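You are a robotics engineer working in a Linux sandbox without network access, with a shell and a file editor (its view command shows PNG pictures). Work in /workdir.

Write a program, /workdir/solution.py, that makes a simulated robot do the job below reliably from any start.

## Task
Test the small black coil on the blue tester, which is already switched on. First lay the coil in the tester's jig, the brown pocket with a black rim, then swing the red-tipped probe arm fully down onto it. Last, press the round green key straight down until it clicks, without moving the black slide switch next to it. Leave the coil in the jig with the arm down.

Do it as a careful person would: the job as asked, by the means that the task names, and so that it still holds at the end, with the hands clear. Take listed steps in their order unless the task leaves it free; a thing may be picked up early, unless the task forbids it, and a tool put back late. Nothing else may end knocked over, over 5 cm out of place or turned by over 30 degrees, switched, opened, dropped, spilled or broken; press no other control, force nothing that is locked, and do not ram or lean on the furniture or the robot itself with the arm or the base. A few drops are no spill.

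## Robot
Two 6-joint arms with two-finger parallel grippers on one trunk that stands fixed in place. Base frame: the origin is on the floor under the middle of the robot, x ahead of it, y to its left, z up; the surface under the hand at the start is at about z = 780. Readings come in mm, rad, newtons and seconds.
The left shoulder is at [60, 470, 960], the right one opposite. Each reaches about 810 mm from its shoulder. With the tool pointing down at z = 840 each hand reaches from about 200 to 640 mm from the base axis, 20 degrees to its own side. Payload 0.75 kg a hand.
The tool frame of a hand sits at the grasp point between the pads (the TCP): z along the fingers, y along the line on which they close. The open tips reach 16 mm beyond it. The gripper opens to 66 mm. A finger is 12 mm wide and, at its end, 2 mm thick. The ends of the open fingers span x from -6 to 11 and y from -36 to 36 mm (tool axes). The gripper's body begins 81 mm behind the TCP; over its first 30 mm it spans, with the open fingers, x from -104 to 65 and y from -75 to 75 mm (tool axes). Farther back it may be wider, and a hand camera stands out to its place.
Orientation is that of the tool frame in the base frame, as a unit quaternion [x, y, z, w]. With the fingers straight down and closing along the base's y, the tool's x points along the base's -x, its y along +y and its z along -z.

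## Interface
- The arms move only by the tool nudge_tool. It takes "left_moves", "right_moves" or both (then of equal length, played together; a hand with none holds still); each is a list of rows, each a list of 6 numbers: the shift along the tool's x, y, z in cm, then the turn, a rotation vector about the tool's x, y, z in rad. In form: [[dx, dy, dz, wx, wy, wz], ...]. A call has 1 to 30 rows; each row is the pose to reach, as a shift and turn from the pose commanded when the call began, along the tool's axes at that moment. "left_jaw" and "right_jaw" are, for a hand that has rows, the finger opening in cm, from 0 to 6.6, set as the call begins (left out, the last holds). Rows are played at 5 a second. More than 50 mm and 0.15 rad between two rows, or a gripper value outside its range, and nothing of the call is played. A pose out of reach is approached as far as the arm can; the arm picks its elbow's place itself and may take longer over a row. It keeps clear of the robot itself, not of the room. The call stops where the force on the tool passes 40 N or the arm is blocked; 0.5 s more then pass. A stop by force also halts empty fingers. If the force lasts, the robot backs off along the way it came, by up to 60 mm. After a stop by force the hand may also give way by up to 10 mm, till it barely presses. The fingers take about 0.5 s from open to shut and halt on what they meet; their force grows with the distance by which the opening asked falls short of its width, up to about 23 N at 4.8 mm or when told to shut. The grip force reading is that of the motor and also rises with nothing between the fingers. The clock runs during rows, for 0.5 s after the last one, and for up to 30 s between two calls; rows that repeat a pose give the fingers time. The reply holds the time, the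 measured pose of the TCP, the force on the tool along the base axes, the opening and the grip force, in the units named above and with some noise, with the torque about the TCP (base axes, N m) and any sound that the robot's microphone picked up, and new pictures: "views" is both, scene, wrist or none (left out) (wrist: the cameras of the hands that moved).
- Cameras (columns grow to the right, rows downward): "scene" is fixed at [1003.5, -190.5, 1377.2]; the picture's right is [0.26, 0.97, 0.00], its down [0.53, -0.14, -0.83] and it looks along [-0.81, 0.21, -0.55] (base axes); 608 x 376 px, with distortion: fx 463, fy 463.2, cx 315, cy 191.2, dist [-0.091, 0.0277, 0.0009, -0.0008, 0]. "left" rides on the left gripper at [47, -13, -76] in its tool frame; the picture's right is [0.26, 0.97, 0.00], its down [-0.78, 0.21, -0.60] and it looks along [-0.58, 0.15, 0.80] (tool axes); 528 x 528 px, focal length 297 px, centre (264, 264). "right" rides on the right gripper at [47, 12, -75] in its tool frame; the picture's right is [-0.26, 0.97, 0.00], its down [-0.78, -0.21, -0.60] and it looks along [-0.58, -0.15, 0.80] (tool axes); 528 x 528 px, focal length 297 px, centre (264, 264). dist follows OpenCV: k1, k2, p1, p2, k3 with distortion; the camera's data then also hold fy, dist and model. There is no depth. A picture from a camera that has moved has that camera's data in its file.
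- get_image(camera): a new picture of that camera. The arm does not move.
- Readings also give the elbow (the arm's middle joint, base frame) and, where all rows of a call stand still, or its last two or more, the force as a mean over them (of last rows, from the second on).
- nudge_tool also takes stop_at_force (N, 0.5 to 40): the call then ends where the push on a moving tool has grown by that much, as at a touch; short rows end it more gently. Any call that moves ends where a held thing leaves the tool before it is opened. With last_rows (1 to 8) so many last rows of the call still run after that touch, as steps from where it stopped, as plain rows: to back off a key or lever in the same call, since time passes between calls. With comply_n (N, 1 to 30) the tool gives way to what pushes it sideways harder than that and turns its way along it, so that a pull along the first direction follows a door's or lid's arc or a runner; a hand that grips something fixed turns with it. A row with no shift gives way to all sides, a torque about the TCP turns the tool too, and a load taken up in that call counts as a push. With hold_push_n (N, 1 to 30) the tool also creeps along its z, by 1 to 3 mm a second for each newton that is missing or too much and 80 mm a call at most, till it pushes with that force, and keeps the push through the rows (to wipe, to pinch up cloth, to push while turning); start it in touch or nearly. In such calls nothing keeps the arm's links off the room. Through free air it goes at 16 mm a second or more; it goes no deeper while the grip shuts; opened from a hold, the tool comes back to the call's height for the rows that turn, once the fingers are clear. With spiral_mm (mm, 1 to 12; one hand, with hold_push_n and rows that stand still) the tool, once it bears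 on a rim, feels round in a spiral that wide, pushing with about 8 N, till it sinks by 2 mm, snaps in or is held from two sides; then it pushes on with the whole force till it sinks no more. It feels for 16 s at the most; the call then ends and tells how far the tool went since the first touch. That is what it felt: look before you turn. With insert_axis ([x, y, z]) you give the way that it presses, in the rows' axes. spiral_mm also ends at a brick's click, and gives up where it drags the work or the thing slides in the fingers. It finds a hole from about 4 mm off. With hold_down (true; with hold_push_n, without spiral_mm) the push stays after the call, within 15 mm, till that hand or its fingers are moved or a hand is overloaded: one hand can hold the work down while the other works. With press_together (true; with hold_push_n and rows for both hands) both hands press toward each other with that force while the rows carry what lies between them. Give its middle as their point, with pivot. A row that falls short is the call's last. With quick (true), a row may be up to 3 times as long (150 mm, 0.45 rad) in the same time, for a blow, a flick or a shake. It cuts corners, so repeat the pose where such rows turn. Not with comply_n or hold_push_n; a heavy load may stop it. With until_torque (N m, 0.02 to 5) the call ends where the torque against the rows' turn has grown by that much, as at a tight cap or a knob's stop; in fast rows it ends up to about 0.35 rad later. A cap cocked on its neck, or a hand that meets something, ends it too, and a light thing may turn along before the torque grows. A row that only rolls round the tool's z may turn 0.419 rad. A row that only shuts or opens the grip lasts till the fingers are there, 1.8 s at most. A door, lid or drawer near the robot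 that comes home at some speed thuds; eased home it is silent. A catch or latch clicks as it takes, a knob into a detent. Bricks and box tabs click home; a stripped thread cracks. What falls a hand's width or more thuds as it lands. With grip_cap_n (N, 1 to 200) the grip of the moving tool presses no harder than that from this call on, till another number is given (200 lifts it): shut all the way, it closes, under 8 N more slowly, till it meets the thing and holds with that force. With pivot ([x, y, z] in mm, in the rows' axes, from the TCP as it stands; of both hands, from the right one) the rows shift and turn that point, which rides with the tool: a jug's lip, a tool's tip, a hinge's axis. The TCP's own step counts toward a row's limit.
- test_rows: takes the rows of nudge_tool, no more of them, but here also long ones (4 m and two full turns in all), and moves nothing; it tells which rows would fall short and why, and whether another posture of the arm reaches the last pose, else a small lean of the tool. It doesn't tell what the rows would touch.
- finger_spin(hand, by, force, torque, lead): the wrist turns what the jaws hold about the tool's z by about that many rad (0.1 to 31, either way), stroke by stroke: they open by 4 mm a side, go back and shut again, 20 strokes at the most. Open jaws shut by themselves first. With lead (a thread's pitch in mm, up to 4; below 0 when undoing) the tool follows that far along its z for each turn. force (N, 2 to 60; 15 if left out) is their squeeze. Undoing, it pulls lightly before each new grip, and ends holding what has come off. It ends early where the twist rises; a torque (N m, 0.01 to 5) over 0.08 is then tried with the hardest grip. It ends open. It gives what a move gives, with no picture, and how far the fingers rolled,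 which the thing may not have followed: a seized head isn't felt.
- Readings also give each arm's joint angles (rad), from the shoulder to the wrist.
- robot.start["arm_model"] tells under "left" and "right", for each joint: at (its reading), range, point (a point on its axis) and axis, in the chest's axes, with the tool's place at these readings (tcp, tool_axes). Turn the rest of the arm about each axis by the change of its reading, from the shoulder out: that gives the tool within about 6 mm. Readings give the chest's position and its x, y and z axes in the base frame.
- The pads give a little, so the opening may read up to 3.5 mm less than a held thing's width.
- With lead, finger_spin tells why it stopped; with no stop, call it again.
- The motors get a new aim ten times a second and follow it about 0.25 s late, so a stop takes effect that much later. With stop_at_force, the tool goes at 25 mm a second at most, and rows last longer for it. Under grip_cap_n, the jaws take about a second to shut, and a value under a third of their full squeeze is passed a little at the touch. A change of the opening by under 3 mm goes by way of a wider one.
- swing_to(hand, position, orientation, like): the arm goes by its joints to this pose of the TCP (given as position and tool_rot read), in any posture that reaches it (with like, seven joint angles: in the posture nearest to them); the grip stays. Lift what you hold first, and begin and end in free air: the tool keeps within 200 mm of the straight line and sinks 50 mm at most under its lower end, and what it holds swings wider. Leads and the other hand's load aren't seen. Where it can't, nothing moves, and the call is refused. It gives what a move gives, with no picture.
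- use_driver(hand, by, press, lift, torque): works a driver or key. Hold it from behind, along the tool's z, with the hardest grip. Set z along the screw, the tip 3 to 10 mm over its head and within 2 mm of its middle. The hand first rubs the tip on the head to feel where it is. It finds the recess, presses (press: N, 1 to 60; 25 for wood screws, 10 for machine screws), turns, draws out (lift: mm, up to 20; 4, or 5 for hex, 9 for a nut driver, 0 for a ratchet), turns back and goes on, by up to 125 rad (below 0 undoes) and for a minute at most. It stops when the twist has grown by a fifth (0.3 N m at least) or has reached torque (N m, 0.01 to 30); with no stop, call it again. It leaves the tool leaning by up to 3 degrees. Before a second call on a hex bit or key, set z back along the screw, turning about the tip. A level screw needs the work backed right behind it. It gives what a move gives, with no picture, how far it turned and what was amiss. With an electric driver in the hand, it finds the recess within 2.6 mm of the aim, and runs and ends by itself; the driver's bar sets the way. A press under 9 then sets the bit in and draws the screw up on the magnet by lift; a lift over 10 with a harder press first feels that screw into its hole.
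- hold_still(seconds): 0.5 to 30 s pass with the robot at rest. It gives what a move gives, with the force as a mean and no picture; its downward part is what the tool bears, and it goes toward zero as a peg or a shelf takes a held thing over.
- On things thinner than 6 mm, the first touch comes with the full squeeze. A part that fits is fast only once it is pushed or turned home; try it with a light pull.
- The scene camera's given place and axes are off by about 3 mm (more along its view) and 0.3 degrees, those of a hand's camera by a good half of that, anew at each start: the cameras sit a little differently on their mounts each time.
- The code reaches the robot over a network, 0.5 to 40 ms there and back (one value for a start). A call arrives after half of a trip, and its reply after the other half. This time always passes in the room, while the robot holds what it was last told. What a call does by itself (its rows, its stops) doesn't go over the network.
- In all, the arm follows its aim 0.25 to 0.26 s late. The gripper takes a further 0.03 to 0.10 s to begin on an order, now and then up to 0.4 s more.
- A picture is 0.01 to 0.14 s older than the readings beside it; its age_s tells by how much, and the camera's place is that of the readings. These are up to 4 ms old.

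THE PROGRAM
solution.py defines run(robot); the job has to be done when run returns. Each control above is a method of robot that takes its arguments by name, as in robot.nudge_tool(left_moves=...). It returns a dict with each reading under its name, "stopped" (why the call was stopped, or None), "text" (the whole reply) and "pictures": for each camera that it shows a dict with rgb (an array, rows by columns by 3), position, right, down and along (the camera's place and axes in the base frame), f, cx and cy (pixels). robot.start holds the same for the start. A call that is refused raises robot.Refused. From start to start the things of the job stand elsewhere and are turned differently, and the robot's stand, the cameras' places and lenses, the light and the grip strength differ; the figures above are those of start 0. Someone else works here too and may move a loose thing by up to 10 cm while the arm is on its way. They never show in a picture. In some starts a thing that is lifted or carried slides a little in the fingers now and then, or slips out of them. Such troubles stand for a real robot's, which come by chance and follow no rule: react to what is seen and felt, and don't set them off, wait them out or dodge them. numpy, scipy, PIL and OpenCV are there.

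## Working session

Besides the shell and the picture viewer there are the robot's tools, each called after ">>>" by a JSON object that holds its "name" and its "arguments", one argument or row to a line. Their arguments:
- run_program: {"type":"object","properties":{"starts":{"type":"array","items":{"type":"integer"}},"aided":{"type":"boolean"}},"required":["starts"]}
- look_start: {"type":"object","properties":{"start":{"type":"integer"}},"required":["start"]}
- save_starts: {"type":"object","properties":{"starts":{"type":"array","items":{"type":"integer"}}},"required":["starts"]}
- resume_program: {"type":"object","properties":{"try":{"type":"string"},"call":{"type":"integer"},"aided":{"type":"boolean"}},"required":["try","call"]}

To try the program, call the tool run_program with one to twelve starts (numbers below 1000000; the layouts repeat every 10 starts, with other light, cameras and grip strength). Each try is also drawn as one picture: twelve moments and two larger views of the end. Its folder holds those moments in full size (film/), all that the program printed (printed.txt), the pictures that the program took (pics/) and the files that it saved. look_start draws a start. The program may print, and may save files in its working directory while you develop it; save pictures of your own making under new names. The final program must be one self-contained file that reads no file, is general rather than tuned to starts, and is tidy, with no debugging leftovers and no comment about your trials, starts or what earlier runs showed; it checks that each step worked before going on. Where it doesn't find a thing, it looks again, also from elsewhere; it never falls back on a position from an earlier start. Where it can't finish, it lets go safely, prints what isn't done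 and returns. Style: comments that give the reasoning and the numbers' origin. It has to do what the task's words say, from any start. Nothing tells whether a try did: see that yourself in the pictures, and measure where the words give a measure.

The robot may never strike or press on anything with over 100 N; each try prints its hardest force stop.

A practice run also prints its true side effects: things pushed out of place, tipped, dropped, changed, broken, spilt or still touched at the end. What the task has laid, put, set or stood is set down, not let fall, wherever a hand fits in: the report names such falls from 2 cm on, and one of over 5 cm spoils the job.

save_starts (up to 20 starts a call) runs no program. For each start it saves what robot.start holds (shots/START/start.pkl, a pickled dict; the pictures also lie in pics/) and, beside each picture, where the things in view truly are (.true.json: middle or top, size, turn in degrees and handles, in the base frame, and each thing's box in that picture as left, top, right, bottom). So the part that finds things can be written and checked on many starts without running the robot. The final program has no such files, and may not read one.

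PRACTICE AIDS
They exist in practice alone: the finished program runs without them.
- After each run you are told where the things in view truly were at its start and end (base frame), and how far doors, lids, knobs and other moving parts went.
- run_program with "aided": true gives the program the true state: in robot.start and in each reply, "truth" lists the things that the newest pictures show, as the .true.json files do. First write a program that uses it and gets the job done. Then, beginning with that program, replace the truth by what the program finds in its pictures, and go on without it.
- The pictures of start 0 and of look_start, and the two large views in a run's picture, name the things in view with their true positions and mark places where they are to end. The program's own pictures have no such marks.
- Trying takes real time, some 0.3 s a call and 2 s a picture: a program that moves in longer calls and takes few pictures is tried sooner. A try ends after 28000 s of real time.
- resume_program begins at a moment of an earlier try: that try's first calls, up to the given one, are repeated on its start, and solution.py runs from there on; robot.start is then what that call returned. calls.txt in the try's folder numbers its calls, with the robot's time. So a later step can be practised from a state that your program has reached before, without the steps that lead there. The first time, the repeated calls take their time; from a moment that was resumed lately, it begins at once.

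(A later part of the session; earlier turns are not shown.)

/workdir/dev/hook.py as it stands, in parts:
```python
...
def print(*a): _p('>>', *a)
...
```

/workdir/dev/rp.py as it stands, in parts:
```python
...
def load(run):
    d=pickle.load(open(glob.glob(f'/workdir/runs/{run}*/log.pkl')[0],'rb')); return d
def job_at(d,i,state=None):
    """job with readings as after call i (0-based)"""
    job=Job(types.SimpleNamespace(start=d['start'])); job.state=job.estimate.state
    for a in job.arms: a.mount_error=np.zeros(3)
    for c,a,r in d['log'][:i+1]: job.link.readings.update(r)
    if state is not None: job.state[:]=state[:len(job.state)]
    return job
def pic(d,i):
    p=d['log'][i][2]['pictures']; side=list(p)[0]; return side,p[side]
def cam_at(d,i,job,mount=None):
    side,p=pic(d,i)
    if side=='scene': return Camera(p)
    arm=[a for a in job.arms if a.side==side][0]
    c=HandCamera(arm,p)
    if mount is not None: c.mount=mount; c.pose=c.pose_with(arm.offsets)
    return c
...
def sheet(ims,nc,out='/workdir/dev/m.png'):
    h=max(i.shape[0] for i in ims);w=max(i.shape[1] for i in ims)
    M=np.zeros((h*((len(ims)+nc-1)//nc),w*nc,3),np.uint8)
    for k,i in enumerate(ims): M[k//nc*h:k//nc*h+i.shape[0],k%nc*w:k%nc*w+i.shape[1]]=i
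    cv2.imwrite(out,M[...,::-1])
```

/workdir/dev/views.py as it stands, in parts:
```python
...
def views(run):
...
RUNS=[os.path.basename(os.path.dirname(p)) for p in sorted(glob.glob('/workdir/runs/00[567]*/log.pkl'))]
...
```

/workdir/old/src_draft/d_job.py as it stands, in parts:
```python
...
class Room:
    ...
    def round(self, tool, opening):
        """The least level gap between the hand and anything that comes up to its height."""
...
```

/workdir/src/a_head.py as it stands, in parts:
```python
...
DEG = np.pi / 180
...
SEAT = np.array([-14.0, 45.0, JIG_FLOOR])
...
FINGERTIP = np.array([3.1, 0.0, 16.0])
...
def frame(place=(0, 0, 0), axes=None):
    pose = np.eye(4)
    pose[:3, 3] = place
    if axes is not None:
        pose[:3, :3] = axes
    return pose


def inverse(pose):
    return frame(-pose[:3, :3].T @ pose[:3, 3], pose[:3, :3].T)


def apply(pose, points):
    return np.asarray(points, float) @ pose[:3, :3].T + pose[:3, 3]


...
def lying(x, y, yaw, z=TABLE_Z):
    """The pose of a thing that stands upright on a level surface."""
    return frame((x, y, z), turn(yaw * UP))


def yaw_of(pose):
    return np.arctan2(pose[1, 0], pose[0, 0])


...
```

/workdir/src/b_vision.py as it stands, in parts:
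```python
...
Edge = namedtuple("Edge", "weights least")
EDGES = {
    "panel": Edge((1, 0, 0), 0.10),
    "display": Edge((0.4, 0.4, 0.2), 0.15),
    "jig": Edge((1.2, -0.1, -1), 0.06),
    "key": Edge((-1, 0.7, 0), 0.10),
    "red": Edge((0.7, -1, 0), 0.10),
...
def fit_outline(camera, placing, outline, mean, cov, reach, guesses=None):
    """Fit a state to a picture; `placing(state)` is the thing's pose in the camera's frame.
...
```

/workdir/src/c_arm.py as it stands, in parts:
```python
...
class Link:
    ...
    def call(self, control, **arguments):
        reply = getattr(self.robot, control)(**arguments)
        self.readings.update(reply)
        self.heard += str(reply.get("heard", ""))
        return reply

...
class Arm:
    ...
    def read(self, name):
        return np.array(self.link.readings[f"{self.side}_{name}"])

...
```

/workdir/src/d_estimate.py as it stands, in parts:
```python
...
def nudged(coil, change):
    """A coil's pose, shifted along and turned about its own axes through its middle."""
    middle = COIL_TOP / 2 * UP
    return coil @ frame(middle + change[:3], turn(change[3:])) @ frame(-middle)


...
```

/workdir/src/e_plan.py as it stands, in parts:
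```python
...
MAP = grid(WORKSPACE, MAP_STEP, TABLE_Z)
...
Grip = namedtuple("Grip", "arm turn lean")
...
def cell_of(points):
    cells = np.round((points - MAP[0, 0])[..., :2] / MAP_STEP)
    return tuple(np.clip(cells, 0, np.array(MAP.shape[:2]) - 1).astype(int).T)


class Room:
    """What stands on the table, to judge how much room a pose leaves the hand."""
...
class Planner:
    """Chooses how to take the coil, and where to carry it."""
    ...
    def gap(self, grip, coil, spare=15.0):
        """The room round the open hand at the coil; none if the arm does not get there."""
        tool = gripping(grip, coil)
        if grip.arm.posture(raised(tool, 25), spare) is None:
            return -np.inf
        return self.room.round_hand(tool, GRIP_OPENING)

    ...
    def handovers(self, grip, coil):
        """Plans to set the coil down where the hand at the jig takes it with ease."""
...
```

```bash
cd /workdir && cat runs/009_start0/log.txt | cut -c1-220
```

```text
  [3] t=3.0 left to [ 300.  376. 1020.] miss [-1.  -1.7  3.9] F [10.2 -5.3  6.3] w 66.0
  [4] t=5.4 right to [ 391.  -47. 1020.] miss [-1.1 -1.  -1.4] F [1.9 1.9 7.6] w 66.0
  [5] tester 107 {'panel': 0.68, 'display': 0.61, 'jig': 0.6}  
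  [5] tester 182 {'panel': 1.0, 'display': 1.0, 'jig': 1.0, 'key': 1.0}  
  [5] probe 42 {'red': 1.0}  [104.45]
  [6] t=8.3 right to [ 466. -252. 1020.] miss [-0.4  2.9 -1.7] F [-18.2  -9.8  -8.7] w 66.0
  [7] coil 103 {'black': 1.0, 'brass': 1.0, 'copper': 1.0, 'core': 1.0} (array([ 474.59, -241.42,  780.  ]), array([-0.49, -0.09, 68.83])) 
>> Setback: no hand has the room and the reach to move the coil.
  [9] t=12.1 right to [ 389.  -49. 1020.] miss [ 1.  -2.3 -3.4] F [2.  2.4 6.4] w 66.0
  [10] tester 182 {'panel': 1.0, 'display': 1.0, 'jig': 1.0, 'key': 1.0}  
  [10] probe 42 {'red': 1.0}  [104.43]
  [11] t=14.0 right to [ 452. -254. 1020.] miss [-0.6 -0.7 -0.2] F [-16.2  -9.4  -8.4] w 66.0
  [12] coil 102 {'black': 1.0, 'brass': 1.0, 'copper': 1.0, 'core': 1.0} (array([ 474.17, -242.01,  779.99]), array([-0.37, -0.04, 68.8 ])) 
>> Setback: no hand has the room and the reach to move the coil.
  [14] t=17.7 right to [ 389.  -49. 1020.] miss [ 1.  -1.2 -0.6] F [2.2 2.4 7.2] w 66.0
  [15] tester 181 {'panel': 1.0, 'display': 1.0, 'jig': 1.0, 'key': 1.0}  
  [15] probe 42 {'red': 1.0}  [104.51]
  [16] t=19.6 right to [ 452. -254. 1020.] miss [-1.2 -1.4 -1.4] F [-16.8  -9.5  -8. ] w 66.0
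  [17] coil 102 {'black': 1.0, 'brass': 1.0, 'copper': 1.0, 'core': 1.0} (array([ 473.71, -241.94,  780.  ]), array([-0.33, -0.05, 68.86])) 
>> Setback: no hand has the room and the reach to move the coil.
  [19] t=23.3 right to [ 389.  -50. 1020.] miss [-1.1 -2.6 -0.9] F [-0.3  0.2  5.7] w 66.0
  [20] tester 180 {'panel': 1.0, 'display': 1.0, 'jig': 0.98, 'key': 1.0}  
  [20] probe 42 {'red': 1.0}  [104.55]
  [21] t=25.3 right to [ 452. -254. 1020.] miss [ 0.1 -1.2 -0.9] F [-16.7  -9.1  -8.8] w 66.0
  [22] coil 102 {'black': 1.0, 'brass': 1.0, 'copper': 1.0, 'core': 1.0} (array([ 473.33, -242.48,  780.  ]), array([-0.33, -0.11, 69.13])) 
>> Setback: no hand has the room and the reach to move the coil.
  [24] t=29.3 right to [ 390.  -50. 1020.] miss [-0.6 -3.3 -2.5] F [-0.6 -2.8  3.3] w 66.0
  [25] tester 180 {'panel': 1.0, 'display': 1.0, 'jig': 0.98, 'key': 1.0}  
  [25] probe 42 {'red': 1.0}  [104.6]
  [26] t=31.3 right to [ 451. -255. 1020.] miss [ 0.8  1.8 -0.1] F [-16.6  -8.1  -9. ] w 66.0
  [27] coil 102 {'black': 1.0, 'brass': 1.0, 'copper': 1.0, 'core': 1.0} (array([ 473.26, -241.27,  780.  ]), array([-0.28, -0.06, 69.41])) 
>> Setback: no hand has the room and the reach to move the coil.
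  [29] t=35.1 right to [ 390.  -50. 1020.] miss [-0.3 -1.8 -3.4] F [1.2 1.3 7. ] w 66.0
  [30] tester 180 {'panel': 1.0, 'display': 1.0, 'jig': 0.98, 'key': 1.0}  
  [30] probe 42 {'red': 1.0}  [104.71]
  [31] t=37.1 right to [ 451. -253. 1020.] miss [ 0.6  3.9 -1.4] F [-16.4  -9.3  -7.3] w 66.0
  [32] coil 104 {'black': 1.0, 'brass': 1.0, 'copper': 1.0, 'core': 1.0} (array([ 473.71, -241.86,  780.01]), array([-0.19, -0.11, 69.35])) 
  PLAN right 0 20 h 22.0 goal [370.  20. 780.] 74 False
  [35] t=45.7 right to [ 474. -242.  856.] miss [-2.   1.2  1.2] F [3.7 0.6 6.2] w 39.9
  [36] coil 78 {'black': 1.0, 'brass': 1.0, 'copper': 0.9, 'core': 1.0} (array([ 478.25, -245.69,  780.09]), array([-0.5 , -0.58, 68.9 ])) 
  [37] t=47.5 right to [ 478. -246.  811.] miss [-2.4  1.9 -1.8] F [3.  0.5 5.9] w 39.9
  [38] t=48.3 right to [ 478. -246.  811.] miss [-0.5  1.7 -1.6] F [ 0.1 -0.3 -6.6] w 39.9
>> Setback: the coil is no longer where it was.
  [40] t=50.6 right to [ 478. -244. 1020.] miss [-0.6  0.  -0.8] F [-0.4  0.1 -8.5] w 39.9
  [44] t=61.2 right to [ 390.  -49. 1020.] miss [ 0.8 -0.9 -0.2] F [-10.4 -13.7  -5.1] w 66.0
  [45] tester 181 {'panel': 1.0, 'display': 1.0, 'jig': 1.0, 'key': 1.0}  
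  [45] probe 42 {'red': 1.0}  [104.5]
  [46] t=63.4 right to [ 452. -254. 1020.] miss [0.2 2.2 0.7] F [-16.3  -9.   -8.7] w 66.0
  [47] coil 102 {'black': 1.0, 'brass': 1.0, 'copper': 1.0, 'core': 1.0} (array([ 461.95, -182.  ,  779.99]), array([-0.15,  0.1 , 76.19])) 
>> Setback: no hand has the room and the reach to move the coil.
  [49] t=67.4 right to [ 391.  -49. 1020.] miss [ 0.2 -1.6 -1.1] F [2.  2.2 7.2] w 66.0
  [50] tester 180 {'panel': 1.0, 'display': 1.0, 'jig': 0.98, 'key': 1.0}  
  [50] probe 42 {'red': 1.0}  [104.5]
  [51] t=69.4 right to [ 441. -197. 1020.] miss [-0.2  1.5  0.2] F [-17.5 -12.4  -8.1] w 66.0
  [52] coil 104 {'black': 1.0, 'brass': 1.0, 'copper': 1.0, 'core': 1.0} (array([ 461.95, -184.41,  780.01]), array([-0.18, -0.04, 75.97])) 
  PLAN right 90 0 h 22.0 goal [350.   0. 780.] 73 False
  [54] t=75.5 right to [ 462. -184.  857.] miss [-1.4  0.3 -1.3] F [3.9 1.8 6. ] w 39.9
  [55] coil 103 {'black': 1.0, 'brass': 1.0, 'copper': 0.85, 'core': 1.0} (array([ 467.88, -185.58,  780.05]), array([ 0.26,  0.07, 75.77])) 
  [56] t=77.2 right to [ 468. -186.  812.] miss [-2.8  0.6 -1.9] F [1.5 2.3 4.8] w 39.9
  [57] t=78.0 right to [ 468. -186.  812.] miss [-0.8  1.6 -2.2] F [ 1.3  0.6 -5.9] w 39.9
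  [58] coil 100 {'black': 0.98, 'brass': 0.92, 'copper': 0.9, 'core': 1.0} (array([ 469.03, -185.63,  780.11]), array([ 0.54,  0.1 , 75.9 ])) 
  [59] t=79.3 right to [ 469. -186.  787.] miss [-2.5  0.9 -2.7] F [3.  3.  5.6] w 39.9
  [60] t=80.1 right to [ 469. -186.  787.] miss [-1.3  1.8 -2.1] F [ 6.8  4.5 -6.3] w 39.9
  [61] t=80.8 right to [ 469. -186.  787.] miss [-2.3  0.9 -1.8] F [14.1  9.8 -4.8] w 39.9
  [62] t=81.5 right to [ 469. -186.  787.] miss [-2.6  0.7 -1. ] F [-0.1 -0.2 -6. ] w 39.9
  [63] coil 93 {'black': 0.96, 'brass': 1.0, 'copper': 0.8, 'core': 1.0} (array([ 470.43, -185.49,  780.12]), array([ 0.35,  0.34, 75.63])) 
  [64] t=82.6 right to [ 470. -185.  787.] miss [-1.5  1.  -2.1] F [-14.7 -10.3   2.5] w 39.9
  [66] t=85.2 right to [ 468. -185.  807.] miss [-1.4  0.9 -5.8] F [-2.6 -1.4 -9. ] w 22.4
  [67] held 56 {'black': 1.0, 'brass': 0.67, 'copper': 0.89, 'core': 1.0} (array([ 1.18, -0.07, 20.6 ]), array([-126.3 , -127.65,    0.46])) 
  [68] t=88.3 right to [348.   1. 807.] miss [-0.2  0.8 -0.1] F [-13.6 -20.9  -0.3] w 22.4
  [69] held 54 {'black': 1.0, 'brass': 0.5, 'copper': 0.88, 'core': 1.0} (array([ 1.31,  0.05, 20.62]), array([-126.16, -127.52,    0.15])) 
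  [70] t=89.1 right to [348.   0. 797.] miss [-0.6 -0.3 -0.9] F [3.5 4.1 5.1] w 22.4
  [71] t=90.5 right to [348.   0. 781.] miss [-0.8 -0.3  4.4] F [ 0.6  2.1 10.9] w 22.4
  [73] t=93.6 right to [348.  -0. 829.] miss [-0.8 -0.8 -5.7] F [-1.3 -4.1 -8.4] w 33.7
  [74] t=95.8 right to [ 321.  -42. 1020.] miss [ 0.9  0.8 -3.6] F [-0.8 -1.9 -9. ] w 33.7
  [76] t=98.6 right to [ 300. -376. 1020.] miss [-0.7  0.5  0.7] F [10.6  5.2  2.6] w 33.7
  [77] t=101.0 left to [ 439.  106. 1020.] miss [ 0.2 -0.  -2.6] F [-15.4  15.9 -10.2] w 66.0
  [78] tester 160 {'panel': 1.0, 'display': 1.0, 'jig': 0.58, 'key': 1.0}  
  [78] probe 28 {'red': 1.0}  [103.53]
  [79] t=102.6 left to [ 314.   59. 1020.] miss [ 0.8 -0.1 -1.8] F [ 11.2 -18.9   5.8] w 66.0
  [80] coil 98 {'black': 0.93, 'brass': 1.0, 'copper': 0.95, 'core': 1.0} (array([341.92,   0.59, 779.98]), array([-0.32, -0.08, 72.22])) 
  PLAN left 270 20 h 22.0 goal [375.41 110.64 780.  ] 91 True
  [83] t=113.0 left to [342.   1. 857.] miss [-0.1 -1.2 -1.9] F [ 2.  -4.6  5.8] w 39.9
  [84] coil 89 {'black': 1.0, 'brass': 0.96, 'copper': 0.9, 'core': 1.0} (array([343.62,   3.51, 779.93]), array([-0.79,  0.07, 74.34])) 
  [85] t=114.7 left to [344.   4. 812.] miss [-0.4  0.4 -2.5] F [ 1.2 -4.7  5.4] w 39.9
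  [86] coil 85 {'black': 1.0, 'brass': 0.81, 'copper': 1.0, 'core': 1.0} (array([344.16,   4.22, 779.85]), array([-0.49, -0.09, 73.5 ])) 
  [87] t=116.0 left to [344.   4. 787.] miss [-0.1  0.4 -2.2] F [ 0.6 -4.8  4.7] w 39.9
  [88] coil 84 {'black': 0.97, 'brass': 1.0, 'copper': 0.95, 'core': 1.0} (array([344.12,   5.63, 779.82]), array([-0.77, -0.3 , 74.02])) 
  [90] t=118.9 left to [344.   6. 806.] miss [-0.1  0.6 -5.5] F [-1.3  2.4 -9.7] w 22.4
  [91] held 62 {'black': 1.0, 'brass': 1.0, 'copper': 1.0, 'core': 1.0} (array([ 2.15,  0.41, 20.11]), array([-116.93,  117.52,  -19.89])) 
  [92] t=120.8 left to [375. 111. 806.] miss [-1.  -0.3 -1.9] F [  8.5 -15.4  -6.1] w 22.4
  [93] held 60 {'black': 1.0, 'brass': 0.78, 'copper': 1.0, 'core': 1.0} (array([ 2.16,  0.36, 20.32]), array([-117.4 ,  117.35,  -19.89])) 
  [94] t=123.0 left to [464. 114. 852.] miss [-1.2 -0.4 -0.5] F [-12.   14.6  -0.2] w 22.4
  [95] held 51 {'black': 1.0, 'brass': 0.44, 'copper': 0.86, 'core': 1.0} (array([ 1.39,  0.46, 21.39]), array([-116.25,  116.72,  -20.75])) 
  [95] tester 102 {'panel': 1.0, 'display': 1.0, 'jig': 0.91, 'key': 1.0}  
  [96] t=124.3 left to [464. 114. 838.] miss [-1.1 -0.8 -2.3] F [ 3.1 -3.5  4.5] w 22.4
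  [97] held 52 {'black': 0.89, 'brass': 0.22, 'copper': 0.86, 'core': 1.0} (array([ 1.02,  0.68, 22.01]), array([-115.78,  117.11,  -20.63])) 
  [97] tester 77 {'panel': 0.96, 'display': 1.0, 'jig': 0.83, 'key': 1.0}  
  [98] t=125.7 left to [464. 114. 824.] miss [-0.8 -1.3  0.9] F [ 2.9 -6.5  9.3] w 22.4
  [99] held 45 {'black': 0.9, 'copper': 0.86, 'core': 1.0} (array([ 1.51,  1.01, 22.34]), array([-117.07,  118.05,  -20.04])) 
  [99] tester 61 {'panel': 1.0, 'display': 1.0, 'jig': 0.72, 'key': 0.17}  
  OFF [1.68 0.5  3.22]
  [101] t=128.9 left to [464. 114. 870.] miss [-0.3 -0.9 -2.7] F [-0.4  1.8 -8. ] w 33.7
  [102] tester 117 {'panel': 1.0, 'display': 1.0, 'jig': 0.77, 'key': 1.0}  
  [102] coil 60 {'black': 0.48, 'brass': 0.5, 'copper': 0.95, 'core': 1.0} (array([465.38, 109.37, 821.44]), array([-5.93,  1.8 , 91.05])) 
  [103] t=131.2 left to [ 465.  114. 1020.] miss [ 0.4 -1.6 -2.1] F [-14.5  14.8  -8.8] w 33.7
  [106] t=137.6 left to [ 438.  108. 1020.] miss [ 1.  -0.6 -2.5] F [ 15.6 -14.8   3.4] w 65.7
  [107] tester 174 {'panel': 1.0, 'display': 1.0, 'jig': 0.85, 'key': 1.0}  
  [107] probe 26 {'red': 1.0}  [104.1]
  [108] t=139.0 left to [ 422.  151. 1020.] miss [ 0.3 -0.7 -2.5] F [ 15.2 -15.6   6.6] w 65.7
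  [109] coil 78 {'black': 0.72, 'brass': 0.54, 'copper': 0.95, 'core': 1.0} (array([465.61, 109.74, 821.93]), array([-4.01,  1.81, 88.98])) 
  [111] t=146.3 left to [465. 113. 882.] miss [-1.6  1.8 -1.2] F [ 3.  -2.4  5.6] w 65.7
  [112] tester 140 {'panel': 1.0, 'display': 1.0, 'jig': 0.83, 'key': 0.5}  
  [112] coil 60 {'black': 0.48, 'brass': 0.5, 'copper': 0.95, 'core': 1.0} (array([465.4 , 109.31, 821.29]), array([-5.37,  2.1 , 90.12])) 
  PLAN left 270 20 h 68.0 goal [465.61 109.74 821.93] 91 True
  [114] t=151.2 left to [466. 110. 899.] miss [-1.   0.9  0.2] F [ 2.3 -2.9  6. ] w 39.6
  [115] tester 134 {'panel': 1.0, 'display': 1.0, 'jig': 0.76, 'key': 1.0}  
  [115] coil 65 {'black': 0.51, 'brass': 0.46, 'copper': 0.9, 'core': 1.0} (array([465.18, 109.36, 821.32]), array([-4.83,  2.76, 89.61])) 
  [116] t=153.0 left to [465. 109. 853.] miss [-1.1  1.5 -1.7] F [ 3.4 -3.1  5.9] w 39.6
  [117] tester 110 {'panel': 1.0, 'display': 1.0, 'jig': 0.64, 'key': 1.0}  
  [117] coil 60 {'black': 0.42, 'brass': 0.46, 'copper': 0.85, 'core': 1.0} (array([464.85, 109.18, 821.  ]), array([-4.51,  3.55, 89.73])) 
  [118] t=154.5 left to [465. 109. 828.] miss [ 0.1  0.2 -0.4] F [ 2.1 -3.   9.2] w 39.3
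  [119] tester 69 {'panel': 1.0, 'display': 1.0, 'jig': 0.37, 'key': 1.0}  
  [119] coil 73 {'black': 0.89, 'brass': 0.37, 'copper': 0.7, 'core': 1.0} (array([465.32, 109.61, 820.03]), array([-2.76,  0.7 , 90.32])) 
  [121] t=157.5 left to [465. 110. 856.] miss [-0.6  0.6 -4.6] F [ 0.3  0.3 -7.2] w 22.4
  [122] held 56 {'black': 0.97, 'brass': 0.25, 'copper': 1.0, 'core': 1.0} (array([ 0.31,  0.59, 22.71]), array([-116.03,  117.51,  -20.54])) 
  [123] t=158.3 left to [466. 110. 855.] miss [-2.1  0.7 -4.7] F [ 10.2 -13.1  -4.3] w 22.4
  [124] held 56 {'black': 0.97, 'brass': 0.25, 'copper': 1.0, 'core': 1.0} (array([ 0.26,  0.51, 22.89]), array([-116.13,  117.43,  -20.52])) 
  [125] t=159.4 left to [465. 114. 855.] miss [-1.4 -0.1 -4.8] F [ 14.  -16.   -3.3] w 22.4
  [126] held 55 {'black': 0.97, 'brass': 0.25, 'copper': 1.0, 'core': 1.0} (array([ 0.8 ,  0.43, 22.76]), array([-116.15,  117.54,  -20.06])) 
  [126] tester 94 {'panel': 1.0, 'display': 1.0, 'jig': 0.86, 'key': 1.0}  
  [127] t=160.5 left to [465. 114. 839.] miss [-0.3  0.6 -2.2] F [ 3.3 -3.7  5.1] w 22.4
  [128] held 55 {'black': 0.85, 'brass': 0.12, 'copper': 1.0, 'core': 1.0} (array([ 0.07,  0.91, 23.11]), array([-115.68,  117.76,  -20.56])) 
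  [128] tester 79 {'panel': 1.0, 'display': 1.0, 'jig': 0.83, 'key': 1.0}  
  [129] t=161.8 left to [466. 114. 826.] miss [-0.2 -0.6  1.4] F [-0.7 -0.2  9. ] w 22.4
  [130] held 50 {'black': 0.86, 'copper': 0.86, 'core': 1.0} (array([ 0.57,  0.91, 24.08]), array([-116.69,  118.34,  -19.3 ])) 
  [130] tester 64 {'panel': 1.0, 'display': 1.0, 'jig': 0.71, 'key': 0.5}  
  OFF [0.7  0.25 3.61]
  [132] t=165.1 left to [464. 114. 870.] miss [ 0.3 -0.1 -3.3] F [-1.9  2.4 -7.8] w 33.7
  [133] tester 121 {'panel': 1.0, 'display': 1.0, 'jig': 0.84, 'key': 1.0}  
  [133] coil 64 {'black': 0.64, 'brass': 0.35, 'copper': 0.85, 'core': 1.0} (array([465.76, 113.91, 820.97]), array([ 0.32, -2.68, 89.3 ])) 
  [134] t=167.4 left to [ 465.  114. 1020.] miss [ 0.1 -1.1 -5.8] F [-14.5  12.7  -7.7] w 33.7
  [136] t=173.7 left to [ 438.  108. 1020.] miss [ 0.4 -0.9 -2. ] F [ 5.7 -6.1  2.4] w 65.7
  [137] tester 175 {'panel': 1.0, 'display': 1.0, 'jig': 0.87, 'key': 1.0}  
  [137] tester 175 {'panel': 1.0, 'display': 1.0, 'jig': 0.87, 'key': 1.0}  
  [137] probe 26 {'red': 1.0}  [104.06]
  [140] t=183.6 left to [493. 113. 980.] miss [-0.7  1.8 -0.8] F [ 1.1 -3.   5.6] w 39.6
  [141] tester 106 {'panel': 1.0, 'display': 1.0, 'jig': 0.9}  
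  [141] probe 42 {'red': 1.0}  [103.7]
  [141] tester 106 {'panel': 1.0, 'display': 1.0, 'jig': 0.9}  
  [141] coil 46 {'black': 0.23, 'brass': 0.25, 'copper': 1.0, 'core': 1.0} (array([466.23, 113.82, 821.69]), array([-2.54, -3.56, 90.19])) 
  [142] t=185.6 left to [523. 114. 954.] miss [-1.4 -1.1 -1.9] F [-11.4  12.2   0.3] w 39.6
  [143] tester 102 {'panel': 1.0, 'display': 1.0, 'jig': 0.81}  
  [143] probe 42 {'red': 1.0}  [104.03]
  [143] tester 102 {'panel': 1.0, 'display': 1.0, 'jig': 0.81}  
  [143] coil 56 {'black': 0.37, 'brass': 0.32, 'copper': 0.95, 'core': 1.0} (array([466.  , 114.11, 821.36]), array([-0.92, -4.27, 89.63])) 
  [144] t=187.2 left to [546. 114. 935.] miss [-2.6 -0.4 -2.9] F [-11.8  12.5   1. ] w 39.6
  [145] t=188.1 left to [546. 114. 935.] miss [-1.3 -0.4 -2.2] F [-9.4 10.3  1. ] w 39.6
  [148] !! None ['heard: thud']
  [148] t=198.9 left to [429. 113. 843.] miss [0.7 0.8 0.1] F [-14.9  17.1   0.5] w 17.8
  [150] t=202.0 left to [430. 112. 889.] miss [-0.8 -0.5 -3.6] F [-2.4  1.3 -8.6] w 33.7
  [151] tester 128 {'panel': 1.0, 'display': 1.0, 'jig': 0.71, 'key': 1.0}  
  [151] probe 41 {'red': 1.0}  [-1.64]
  [152] t=204.0 left to [ 426.  114. 1020.] miss [-0.2 -0.9 -1.9] F [-17.7  18.  -10.3] w 33.7
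  [154] t=210.3 left to [ 438.  108. 1020.] miss [-0.2 -0.6 -4.2] F [ 15.8 -16.7   6.5] w 65.7
  [155] tester 170 {'panel': 1.0, 'display': 1.0, 'jig': 0.77, 'key': 1.0}  
  [158] t=218.1 left to [457.  10. 876.] miss [ 0.9  0.6 -3.1] F [ 2.6 -5.   6.5] w 39.9
  [159] tester 141 {'panel': 1.0, 'display': 1.0, 'jig': 0.7, 'key': 1.0}  
  [160] t=219.6 left to [456.  10. 844.] miss [ 0.3  1.2 -3.6] F [ 3.2 -4.5  5.4] w 39.9
  [161] t=220.3 left to [456.  10. 844.] miss [ 0.3  0.5 -4.7] F [  7.7 -10.6  -2.3] w 39.9
  [162] t=221.0 left to [456.  10. 844.] miss [ 0.1  0.3 -4.5] F [ 7.9 -9.1 -2.8] w 39.9
  [163] t=221.8 left to [456.  10. 844.] miss [-1.   0.5 -5. ] F [ 11.  -16.5  -2.7] w 39.9
  [164] t=222.5 left to [456.  10. 844.] miss [-1.   0.5 -4.9] F [ 2.7 -3.8 -4.5] w 39.9
  [165] tester 108 {'panel': 1.0, 'display': 1.0, 'jig': 0.63, 'key': 0.83}  
  [167] t=225.1 left to [456.  10. 832.] miss [-0.7  0.7 -2.4] F [ 1.8 -4.7  6.4] w 0.0
  [168] !! None ['heard: click']
  [168] t=226.5 left to [456.  10. 822.] miss [0.7 0.3 4.1] F [-13.3  18.9  11.6] w 0.0
  [169] t=227.8 left to [456.  10. 846.] miss [-1.4  0.4 -7.5] F [-2.4  2.5 -8.7] w 0.0
  [170] t=229.9 left to [ 426.   52. 1020.] miss [-1.4 -0.2 -2.2] F [ 4.2 -8.3 -3. ] w 0.0
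  [172] t=238.6 left to [ 300.  376. 1020.] miss [-1.6  0.1  2.5] F [11.4 -5.9  3. ] w 0.0
```

```bash
cd /workdir && cat dev/rp.py && python3 dev/ov.py 009_start0 95 102 2 520 2
```

```text
# replay helpers: exec solution, rebuild cameras from a run's log
import pickle,types,glob,time,sys
exec(open('/workdir/solution.py').read()); globals().pop('print',None)
def load(run):
    d=pickle.load(open(glob.glob(f'/workdir/runs/{run}*/log.pkl')[0],'rb')); return d
def job_at(d,i,state=None):
    """job with readings as after call i (0-based)"""
    job=Job(types.SimpleNamespace(start=d['start'])); job.state=job.estimate.state
    for a in job.arms: a.mount_error=np.zeros(3)
    for c,a,r in d['log'][:i+1]: job.link.readings.update(r)
    if state is not None: job.state[:]=state[:len(job.state)]
    return job
def pic(d,i):
    p=d['log'][i][2]['pictures']; side=list(p)[0]; return side,p[side]
def cam_at(d,i,job,mount=None):
    side,p=pic(d,i)
    if side=='scene': return Camera(p)
    arm=[a for a in job.arms if a.side==side][0]
    c=HandCamera(arm,p)
    if mount is not None: c.mount=mount; c.pose=c.pose_with(arm.offsets)
    return c
COL=dict(panel=(255,0,0),display=(255,0,255),jig=(0,255,0),key=(255,255,0),red=(0,255,255),black=(0,255,0),brass=(255,0,0),copper=(0,128,255))
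def draw(rgb,cam,items,sc=2,crop=None,mask=True):
    im=cv2.resize(rgb,None,fx=sc,fy=sc,interpolation=cv2.INTER_CUBIC)
    if mask:
        m=cv2.resize(cam.open,None,fx=sc,fy=sc,interpolation=cv2.INTER_NEAREST)
        im[(m==0)&(cv2.dilate(m,np.ones((3,3)))>0)]=(0,0,255)
    allp=[]
    for pose,outline in items:
        rel=inverse(cam.pose)@pose
        for kind,pts,_ in outline(rel):
            for p in (cam.pixels(apply(rel,pts))+.5)*sc-.5:
                allp.append(p); cv2.circle(im,tuple(int(v) for v in np.round(p)),1,COL.get(kind,(255,255,255)),-1)
    if crop:
        c=np.clip(np.mean(allp,0),crop/2,np.array(im.shape[1::-1])-crop/2).astype(int); im=im[c[1]-crop//2:c[1]+crop//2,c[0]-crop//2:c[0]+crop//2]
    return im
def sheet(ims,nc,out='/workdir/dev/m.png'):
    h=max(i.shape[0] for i in ims);w=max(i.shape[1] for i in ims)
    M=np.zeros((h*((len(ims)+nc-1)//nc),w*nc,3),np.uint8)
    for k,i in enumerate(ims): M[k//nc*h:k//nc*h+i.shape[0],k%nc*w:k%nc*w+i.shape[1]]=i
    cv2.imwrite(out,M[...,::-1])
```

View /workdir/dev/m.png

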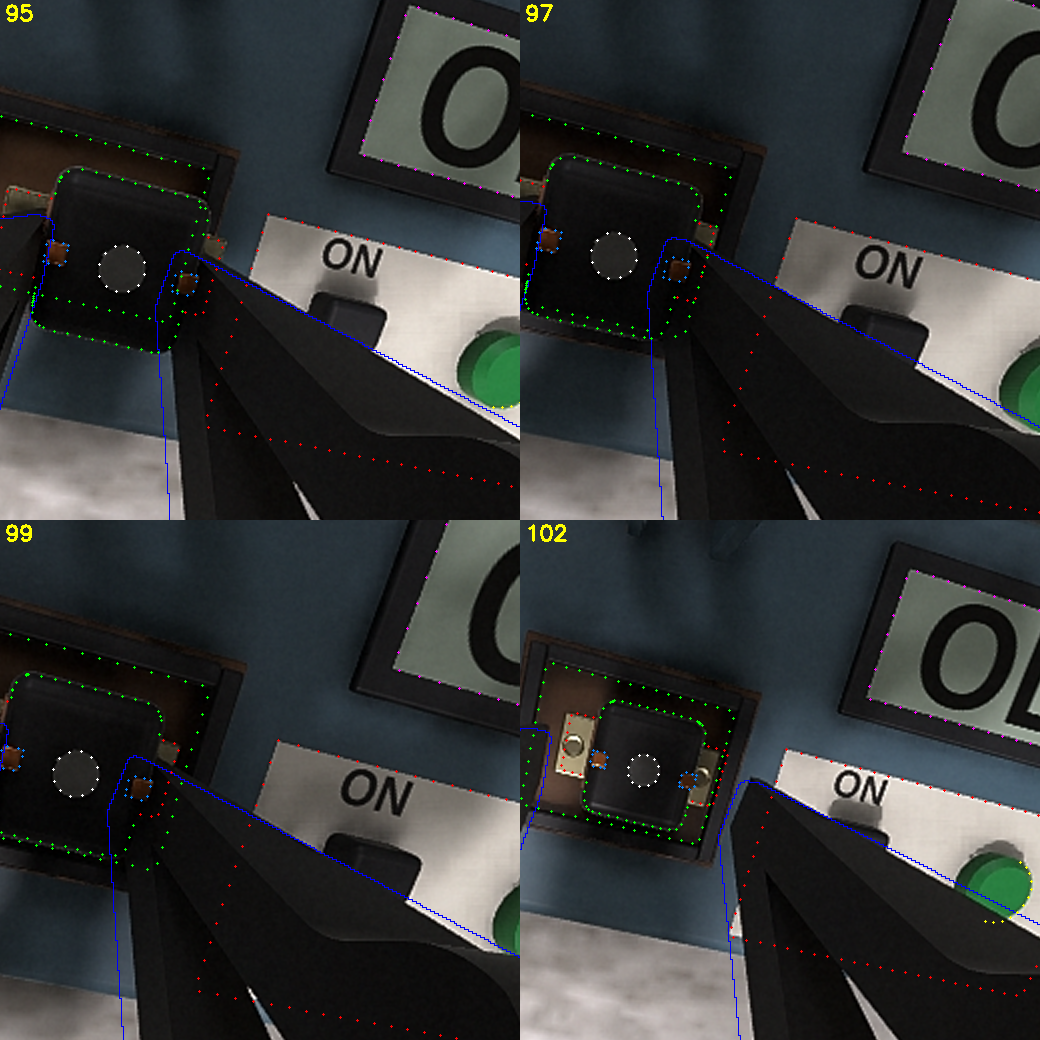

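```bash
cd /workdir && cat > dev/t_plan.py <<'E'
# t_plan.py RUN call(of the coil view) : show the room and the grips
exec(open('/workdir/dev/rp.py').read())
d=load(sys.argv[1]); i=int(sys.argv[2])-1
n=[n for k,t,n in d['notes'] if k==i and t=='coil'][-1]
job=job_at(d,i,n['state']); job.estimate.tester_known=True
idx=[k for k in range(i+1) if d['log'][k][0]=='get_image']
s=[k for k in idx if pic(d,k)[0]=='scene'][-1]
cams=[]
for k in idx:
    if k<s: continue
    ns=[m for kk,t,m in d['notes'] if kk==k]
    c=cam_at(d,k,job_at(d,k,n['state']),ns[-1]['mount'] if ns else None); cams.append(c)
coil=lying(*n['obj'][:2,3],yaw_of(n['obj'])); E=job.estimate
room=Room(cams,E.tester,coil); pl=Planner(room,E.tester,job.arms,job.placer)
H=np.zeros(MAP.shape[:2])
for h,g in sorted(room.layers,key=lambda l:l[0]): H[g==0]=h
im=cv2.applyColorMap(np.uint8(H*1.4),cv2.COLORMAP_JET)[...,::-1].copy(); im[H==0]=200
im=cv2.resize(im,None,fx=4,fy=4,interpolation=cv2.INTER_NEAREST)
cv2.circle(im,tuple(int(4*c+2) for c in cell_of(coil[:3,3])[::-1]),6,(0,0,0),-1)
for arm,q,lean in product(job.arms,range(4),(0,20*DEG)):
    g=Grip(arm,q*np.pi/2,lean); gap=pl.gap(g,coil)
    if gap>-np.inf: print(arm.side,q,round(lean/DEG),'gap',round(float(gap),1),'handovers',len(list(islice(pl.handovers(g,coil),15))))
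sheet([im[:528,200:200+528]]+[pic(d,k)[1]['rgb'] for k in idx if k>s][-3:],2)
E
python3 dev/t_plan.py 009_start0 7; cp dev/m.png dev/m2.png; python3 dev/t_plan.py 009_start0 47; python3 dev/ov.py 009_start1 34 38 1
```

```text
right 0 0 gap 20.0 handovers 0
right 0 20 gap 23.0 handovers 0
right 1 0 gap 23.0 handovers 0
right 1 20 gap -22.0 handovers 0
right 2 0 gap 13.0 handovers 0
right 2 20 gap -20.0 handovers 0
right 3 0 gap 11.0 handovers 0
right 3 20 gap 28.9 handovers 0
right 0 0 gap 18.0 handovers 0
right 0 20 gap 6.0 handovers 0
right 1 0 gap 46.9 handovers 0
right 1 20 gap -22.0 handovers 0
right 2 0 gap 18.0 handovers 0
right 2 20 gap 2.0 handovers 0
right 3 0 gap 5.0 handovers 0
right 3 20 gap 35.0 handovers 0
```

View /workdir/dev/m2.png

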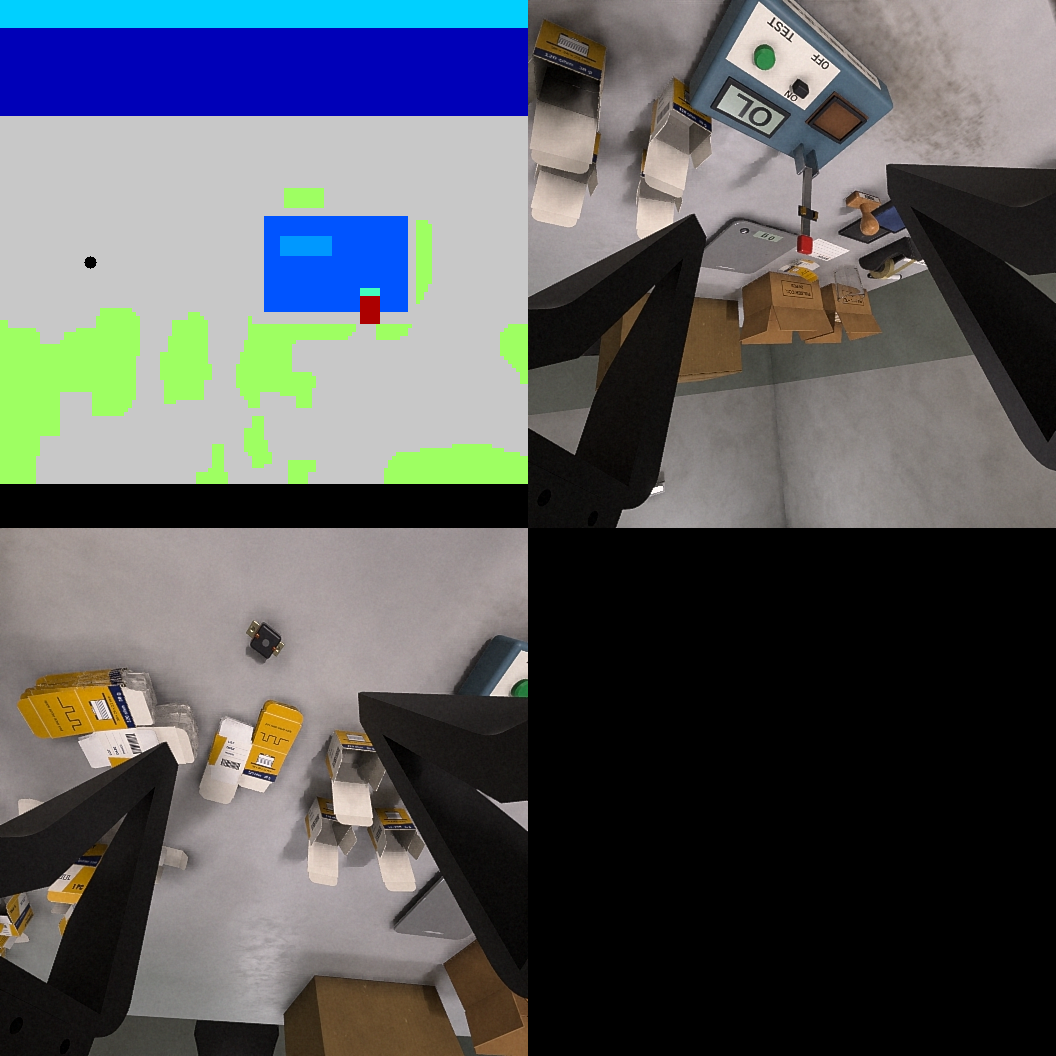

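View /workdir/dev/m.png

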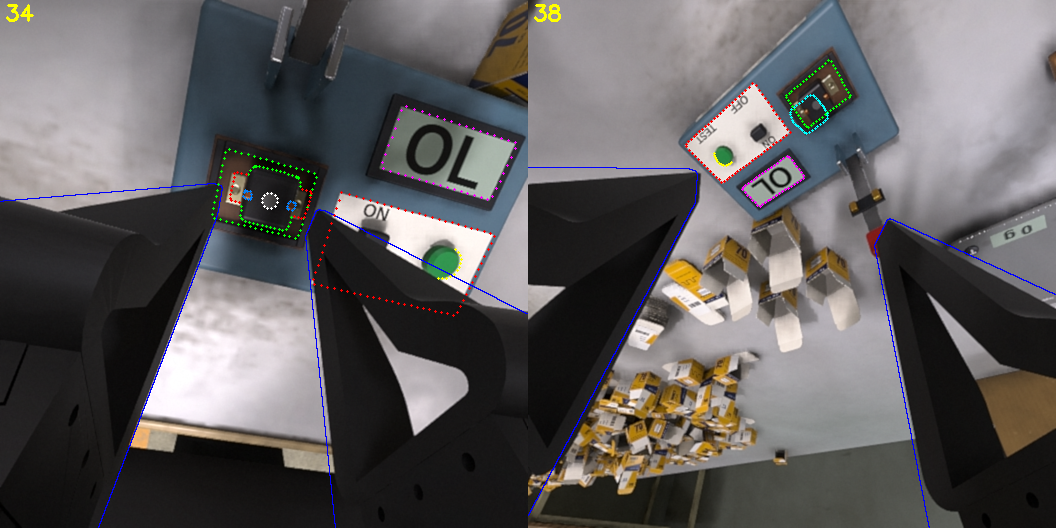

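```bash
cd /workdir && cat > dev/t_rel.py <<'E'
exec(open('/workdir/dev/rp.py').read())
for run,calls in (('009_start0',(96,98,100,127,129,131,70,71,72)),('009_start1',(28,30,32))):
    d=load(run)
    for c in calls:
        r=d['log'][c-1][2]; s='right' if c in(70,71,72) else 'left'
        T=frame(r[s+'_position'],Rotation.from_quat(r[s+'_tool_rot']).as_matrix())
        print(run,c,d['log'][c-1][0],apply(T,FINGERTIP).round(1),r[s+'_ft_force'],r[s+'_gripper_width'])
E
python3 dev/t_rel.py
```

```text
009_start0 96 nudge_tool [459.1 120.3 832.8] [3.1, -3.5, 4.5] 22.4
009_start0 98 nudge_tool [459.4 120.3 823.4] [2.9, -6.5, 9.3] 22.4
009_start0 100 nudge_tool [460.4 121.3 823.1] [-2.9, 3.2, -1.3] 33.7
009_start0 127 nudge_tool [459.9 120.3 834.7] [3.3, -3.7, 5.1] 22.4
009_start0 129 nudge_tool [460.6 119.8 825. ] [-0.7, -0.2, 9.0] 22.4
009_start0 131 nudge_tool [459.2 120.2 823.3] [-6.2, 6.2, -2.8] 33.7
009_start0 70 nudge_tool [337.8  -4.1 794.8] [3.5, 4.1, 5.1] 22.4
009_start0 71 nudge_tool [337.6  -4.1 784.2] [0.6, 2.1, 10.9] 22.4
009_start0 72 nudge_tool [337.7  -4.6 783.2] [5.9, 9.8, 0.1] 33.7
009_start1 28 nudge_tool [399.7  62.6 838.3] [4.2, -7.7, 2.4] 22.4
009_start1 30 nudge_tool [400.1  62.3 826.6] [0.7, -1.2, 7.2] 22.4
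009_start1 32 nudge_tool [400.3  62.4 827.4] [0.5, 0.2, 0.7] 33.6
```

```bash
cd /workdir && cat dev/views.py dev/t_jig.py dev/t_held.py
```

```text
# iterate over logged hand pictures with state and truth
exec(open('/workdir/dev/rp.py').read())
import os
def views(run):
    d=load(run); state=np.zeros(15); mounts={}; truth={}
    for t in d['start'].get('truth',[]): truth[t['name']]=t
    job=job_at(d,-1)
    for i,(c,args,r) in enumerate(d['log']):
        job.link.readings.update(r)
        fresh={t['name']:t for t in r.get('truth',[])}; truth.update(fresh)
        ns=[(t,n) for k,t,n in d['notes'] if k==i]
        before=state.copy()
        for t,n in ns:
            if t=='tester' and n['share']['panel']>.7: state=n['state'][:15]
            if t=='coil' and n['share']['black']>.85 and n['share']['copper']>.7: state=n['state'][:15]
        if c!='get_image' or args['camera']=='scene' or not ns: continue
        job.state[:]=state
        cam=cam_at(d,i,job,ns[-1][1]['mount'])
        yield types.SimpleNamespace(run=run,i=i,job=job,cam=cam,notes=ns,truth=dict(truth),rgb=pic(d,i)[1]['rgb'],before=before,tags=[t for t,n in ns])
RUNS=[os.path.basename(os.path.dirname(p)) for p in sorted(glob.glob('/workdir/runs/00[567]*/log.pkl'))]
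def fmt(fit): return ' '.join(f"{k[:3]} {v:.2f}" for k,v in fit.share.items() if v or k in())
exec(open('/workdir/dev/views.py').read())
ims=[]; ims2=[]
for run in RUNS:
  for v in views(run):
    cam=v.cam; tester=v.job.estimate.tester; T=v.truth['pulser coil']; TT=v.truth['coil tester']
    true_t=lying(*TT['centre'][:2],(TT['yaw']+90)*DEG)
    if 'probe' in v.tags:
        t0=time.time()
        fit=fit_outline(cam,lambda s: inverse(cam.pose)@tester@probe_pose(s[0])@frame(s[1:]),red_tip_outline,np.array([1.,0,0,0]),np.diag([2,.5,1,.5])**2,5,[np.array([a*DEG,0,0,0]) for a in range(0,106,5)])
        print(run[4:],v.i+1,'probe',round(fit.state[0]/DEG,1),'true',v.truth['probe arm']['now'],fit.state[1:].round(1),fmt(fit),fit.matched,'T' if 'tester' in v.tags else '', f'{time.time()-t0:.2f}')
    if T['centre'][2]>825 and 'tester' in v.tags and 'held' not in v.tags:
        seat=tester@lying(*SEAT[:2],np.pi/2,SEAT[2])
        fit=fit_outline(cam,lambda s: inverse(cam.pose)@nudged(seat,s),coil_outline,np.zeros(6),np.diag([6,6,1.5,3*DEG,3*DEG,10*DEG])**2,8)
        tr=apply(inverse(true_t@lying(*SEAT[:2],np.pi/2,SEAT[2])),T['centre'])-[0,0,10]
        print(run[4:],v.i+1,'   JIG',fit.state[:3].round(1),(fit.state[3:]/DEG).round(0),'true',tr.round(1),fmt(fit),'probe',v.truth['probe arm']['now'],f"d{np.linalg.norm(cam.pose[:3,3]-seat[:3,3]):.0f}")
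        im=draw(v.rgb,cam,[(nudged(seat,fit.state),coil_outline)],1.5,260); cv2.putText(im,f'{run[-1]}:{v.i+1}',(5,20),0,.7,(255,255,0),2); ims.append(im)
sheet(ims,7)
exec(open('/workdir/dev/views.py').read())
ims=[]
for run in RUNS:
  prev=None
  for v in views(run):
    if 'held' not in v.tags:
        if 'coil' in v.tags:
            n=[n for t,n in v.notes if t=='coil'][-1]; last=inverse(v.cam.pose@inverse(v.cam.mount))@n['obj']; prev=None
        continue
    cam=v.cam
    if prev is None:
        held=[n for t,n in v.notes if t=='held'][0]; held=held['obj']
    else: held=prev
    across=np.abs(held[1,:3]); spread=np.append(4-3*across,(2+6*across)*DEG)
    fit=fit_outline(cam,lambda s: inverse(cam.mount)@nudged(held,s),coil_outline,np.zeros(6),np.diag(spread)**2,8)
    P=nudged(held,fit.state)
    if prev is None: prev=P
    T=v.truth['pulser coil']; tool=cam.pose@inverse(cam.mount); c=apply(inverse(tool),T['centre'])
    print(run[4:],v.i+1,'T' if 'tester' in v.tags else ' ',fit.state[:3].round(1),(fit.state[3:]/DEG).round(0),fmt(fit),'| vs truth',(apply(P,[0,0,10])-c).round(1), 'w',cam.arm.opening)
    if 'tester' in v.tags: 
        im=draw(v.rgb,cam,[(tool@P,coil_outline)],1.5,260); cv2.putText(im,f'{run[-1]}:{v.i+1}',(5,20),0,.7,(255,255,0),2); ims.append(im)
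sheet(ims,6)
```

```bash
cd /workdir && cat > dev/t_brass.py <<'E'
exec(open('/workdir/dev/views.py').read())
V=[]
for run in RUNS+['009_start0','009_start1']:
  for v in views(run):
    tester=v.job.estimate.tester; T=v.truth['pulser coil']; TT=v.truth['coil tester']
    true_t=lying(*TT['centre'][:2],(TT['yaw']+90)*DEG)
    if T['centre'][2]>825 and T['centre'][2]<834 and 'tester' in v.tags and 'held' not in v.tags and v.truth['probe arm']['now']>90:
        seat=tester@lying(*SEAT[:2],np.pi/2,SEAT[2]); tr=apply(inverse(true_t@lying(*SEAT[:2],np.pi/2,SEAT[2])),T['centre'])-[0,0,10]
        V.append((v.cam,seat,tr,run,v.i+1))
print(len(V))
for w,l in (((0.3,0,-1),.07),((-.5,1.5,-1),.07),((-.3,1.3,-1),.07),((0,1,-1),.05),((0,1,0),.1),((-.2,1.2,-.8),.06)):
  for tilt,z in ((3,1.5),(1,1.0)):
    EDGES['brass']=Edge(w,l); E=[];S=[]
    for cam,seat,tr,run,i in V:
        fit=fit_outline(cam,lambda s: inverse(cam.pose)@nudged(seat,s),coil_outline,np.zeros(6),np.diag([8,8,z,tilt*DEG,tilt*DEG,1])**2,8)
        P=nudged(seat,fit.state); e=apply(inverse(seat),P[:3,3])-tr; E.append([*e,*(fit.state[3:5]/DEG)]); S.append([fit.share[k] for k in('brass','black','core','copper')])
    E=np.array(E); print(w,tilt,'mean',E.mean(0).round(1),'sd',E.std(0).round(1),'max',np.abs(E).max(0).round(1),'share',np.mean(S,0).round(2),np.min(S,0).round(2))
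E
python3 dev/t_brass.py
```

```text
41
(0.3, 0, -1) 3 mean [-0.2 -0.4 -0.3 -1.9  1.1] sd [0.7 0.5 0.5 1.3 2.1] max [1.8 1.7 2.4 4.2 6.1] share [0.24 0.55 1.   0.96] [0.   0.11 1.   0.7 ]
(0.3, 0, -1) 1 mean [ 0.1 -0.  -0.3 -0.7  0.1] sd [0.3 0.3 0.4 0.4 0.3] max [0.9 0.8 1.9 1.6 1.1] share [0.14 0.58 1.   0.94] [0.   0.21 1.   0.8 ]
(-0.5, 1.5, -1) 3 mean [ 0.1  0.2 -0.3 -0.4  0.1] sd [0.2 0.2 0.6 0.4 0.3] max [0.7 0.6 2.4 1.2 0.6] share [0.8  0.56 1.   0.97] [0.61 0.22 1.   0.85]
(-0.5, 1.5, -1) 1 mean [ 0.1  0.2 -0.2 -0.2  0.1] sd [0.2 0.2 0.4 0.2 0.1] max [0.7 0.6 1.7 0.5 0.4] share [0.81 0.55 1.   0.97] [0.61 0.26 1.   0.85]
(-0.3, 1.3, -1) 3 mean [ 0.1  0.2 -0.3 -0.4  0.4] sd [0.3 0.2 0.6 0.4 0.4] max [0.7 0.6 2.4 1.  1.2] share [0.71 0.56 1.   0.98] [0.46 0.19 1.   0.85]
(-0.3, 1.3, -1) 1 mean [ 0.1  0.2 -0.2 -0.2  0.2] sd [0.3 0.2 0.4 0.2 0.2] max [0.7 0.6 1.7 0.6 0.6] share [0.71 0.55 1.   0.98] [0.43 0.19 1.   0.85]
(0, 1, -1) 3 mean [-0.   0.2 -0.2 -0.4  0.7] sd [0.3 0.3 0.6 0.5 0.7] max [0.8 0.6 2.4 1.5 2.1] share [0.7  0.57 1.   0.98] [0.25 0.24 1.   0.85]
(0, 1, -1) 1 mean [ 0.1  0.2 -0.2 -0.2  0.3] sd [0.3 0.2 0.4 0.2 0.3] max [0.7 0.6 1.7 0.8 0.8] share [0.67 0.55 1.   0.97] [0.25 0.22 1.   0.85]
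(0, 1, 0) 3 mean [ 0.1  0.2 -0.6 -0.3  0.2] sd [0.3 0.2 0.6 0.3 0.2] max [0.8 0.6 2.5 1.3 0.8] share [0.91 0.57 1.   0.98] [0.75 0.26 1.   0.85]
(0, 1, 0) 1 mean [ 0.1  0.2 -0.4 -0.1  0.1] sd [0.3 0.2 0.4 0.2 0.1] max [0.8 0.5 1.9 0.4 0.4] share [0.9  0.57 1.   0.98] [0.75 0.25 1.   0.8 ]
(-0.2, 1.2, -0.8) 3 mean [ 0.1  0.2 -0.5 -0.3  0.3] sd [0.3 0.2 0.6 0.3 0.3] max [0.7 0.6 2.5 1.3 0.8] share [0.92 0.57 1.   0.98] [0.68 0.26 1.   0.85]
(-0.2, 1.2, -0.8) 1 mean [ 0.1  0.3 -0.3 -0.1  0.2] sd [0.3 0.2 0.4 0.1 0.1] max [0.8 0.6 1.9 0.4 0.4] share [0.93 0.56 1.   0.98] [0.78 0.25 1.   0.85]
```

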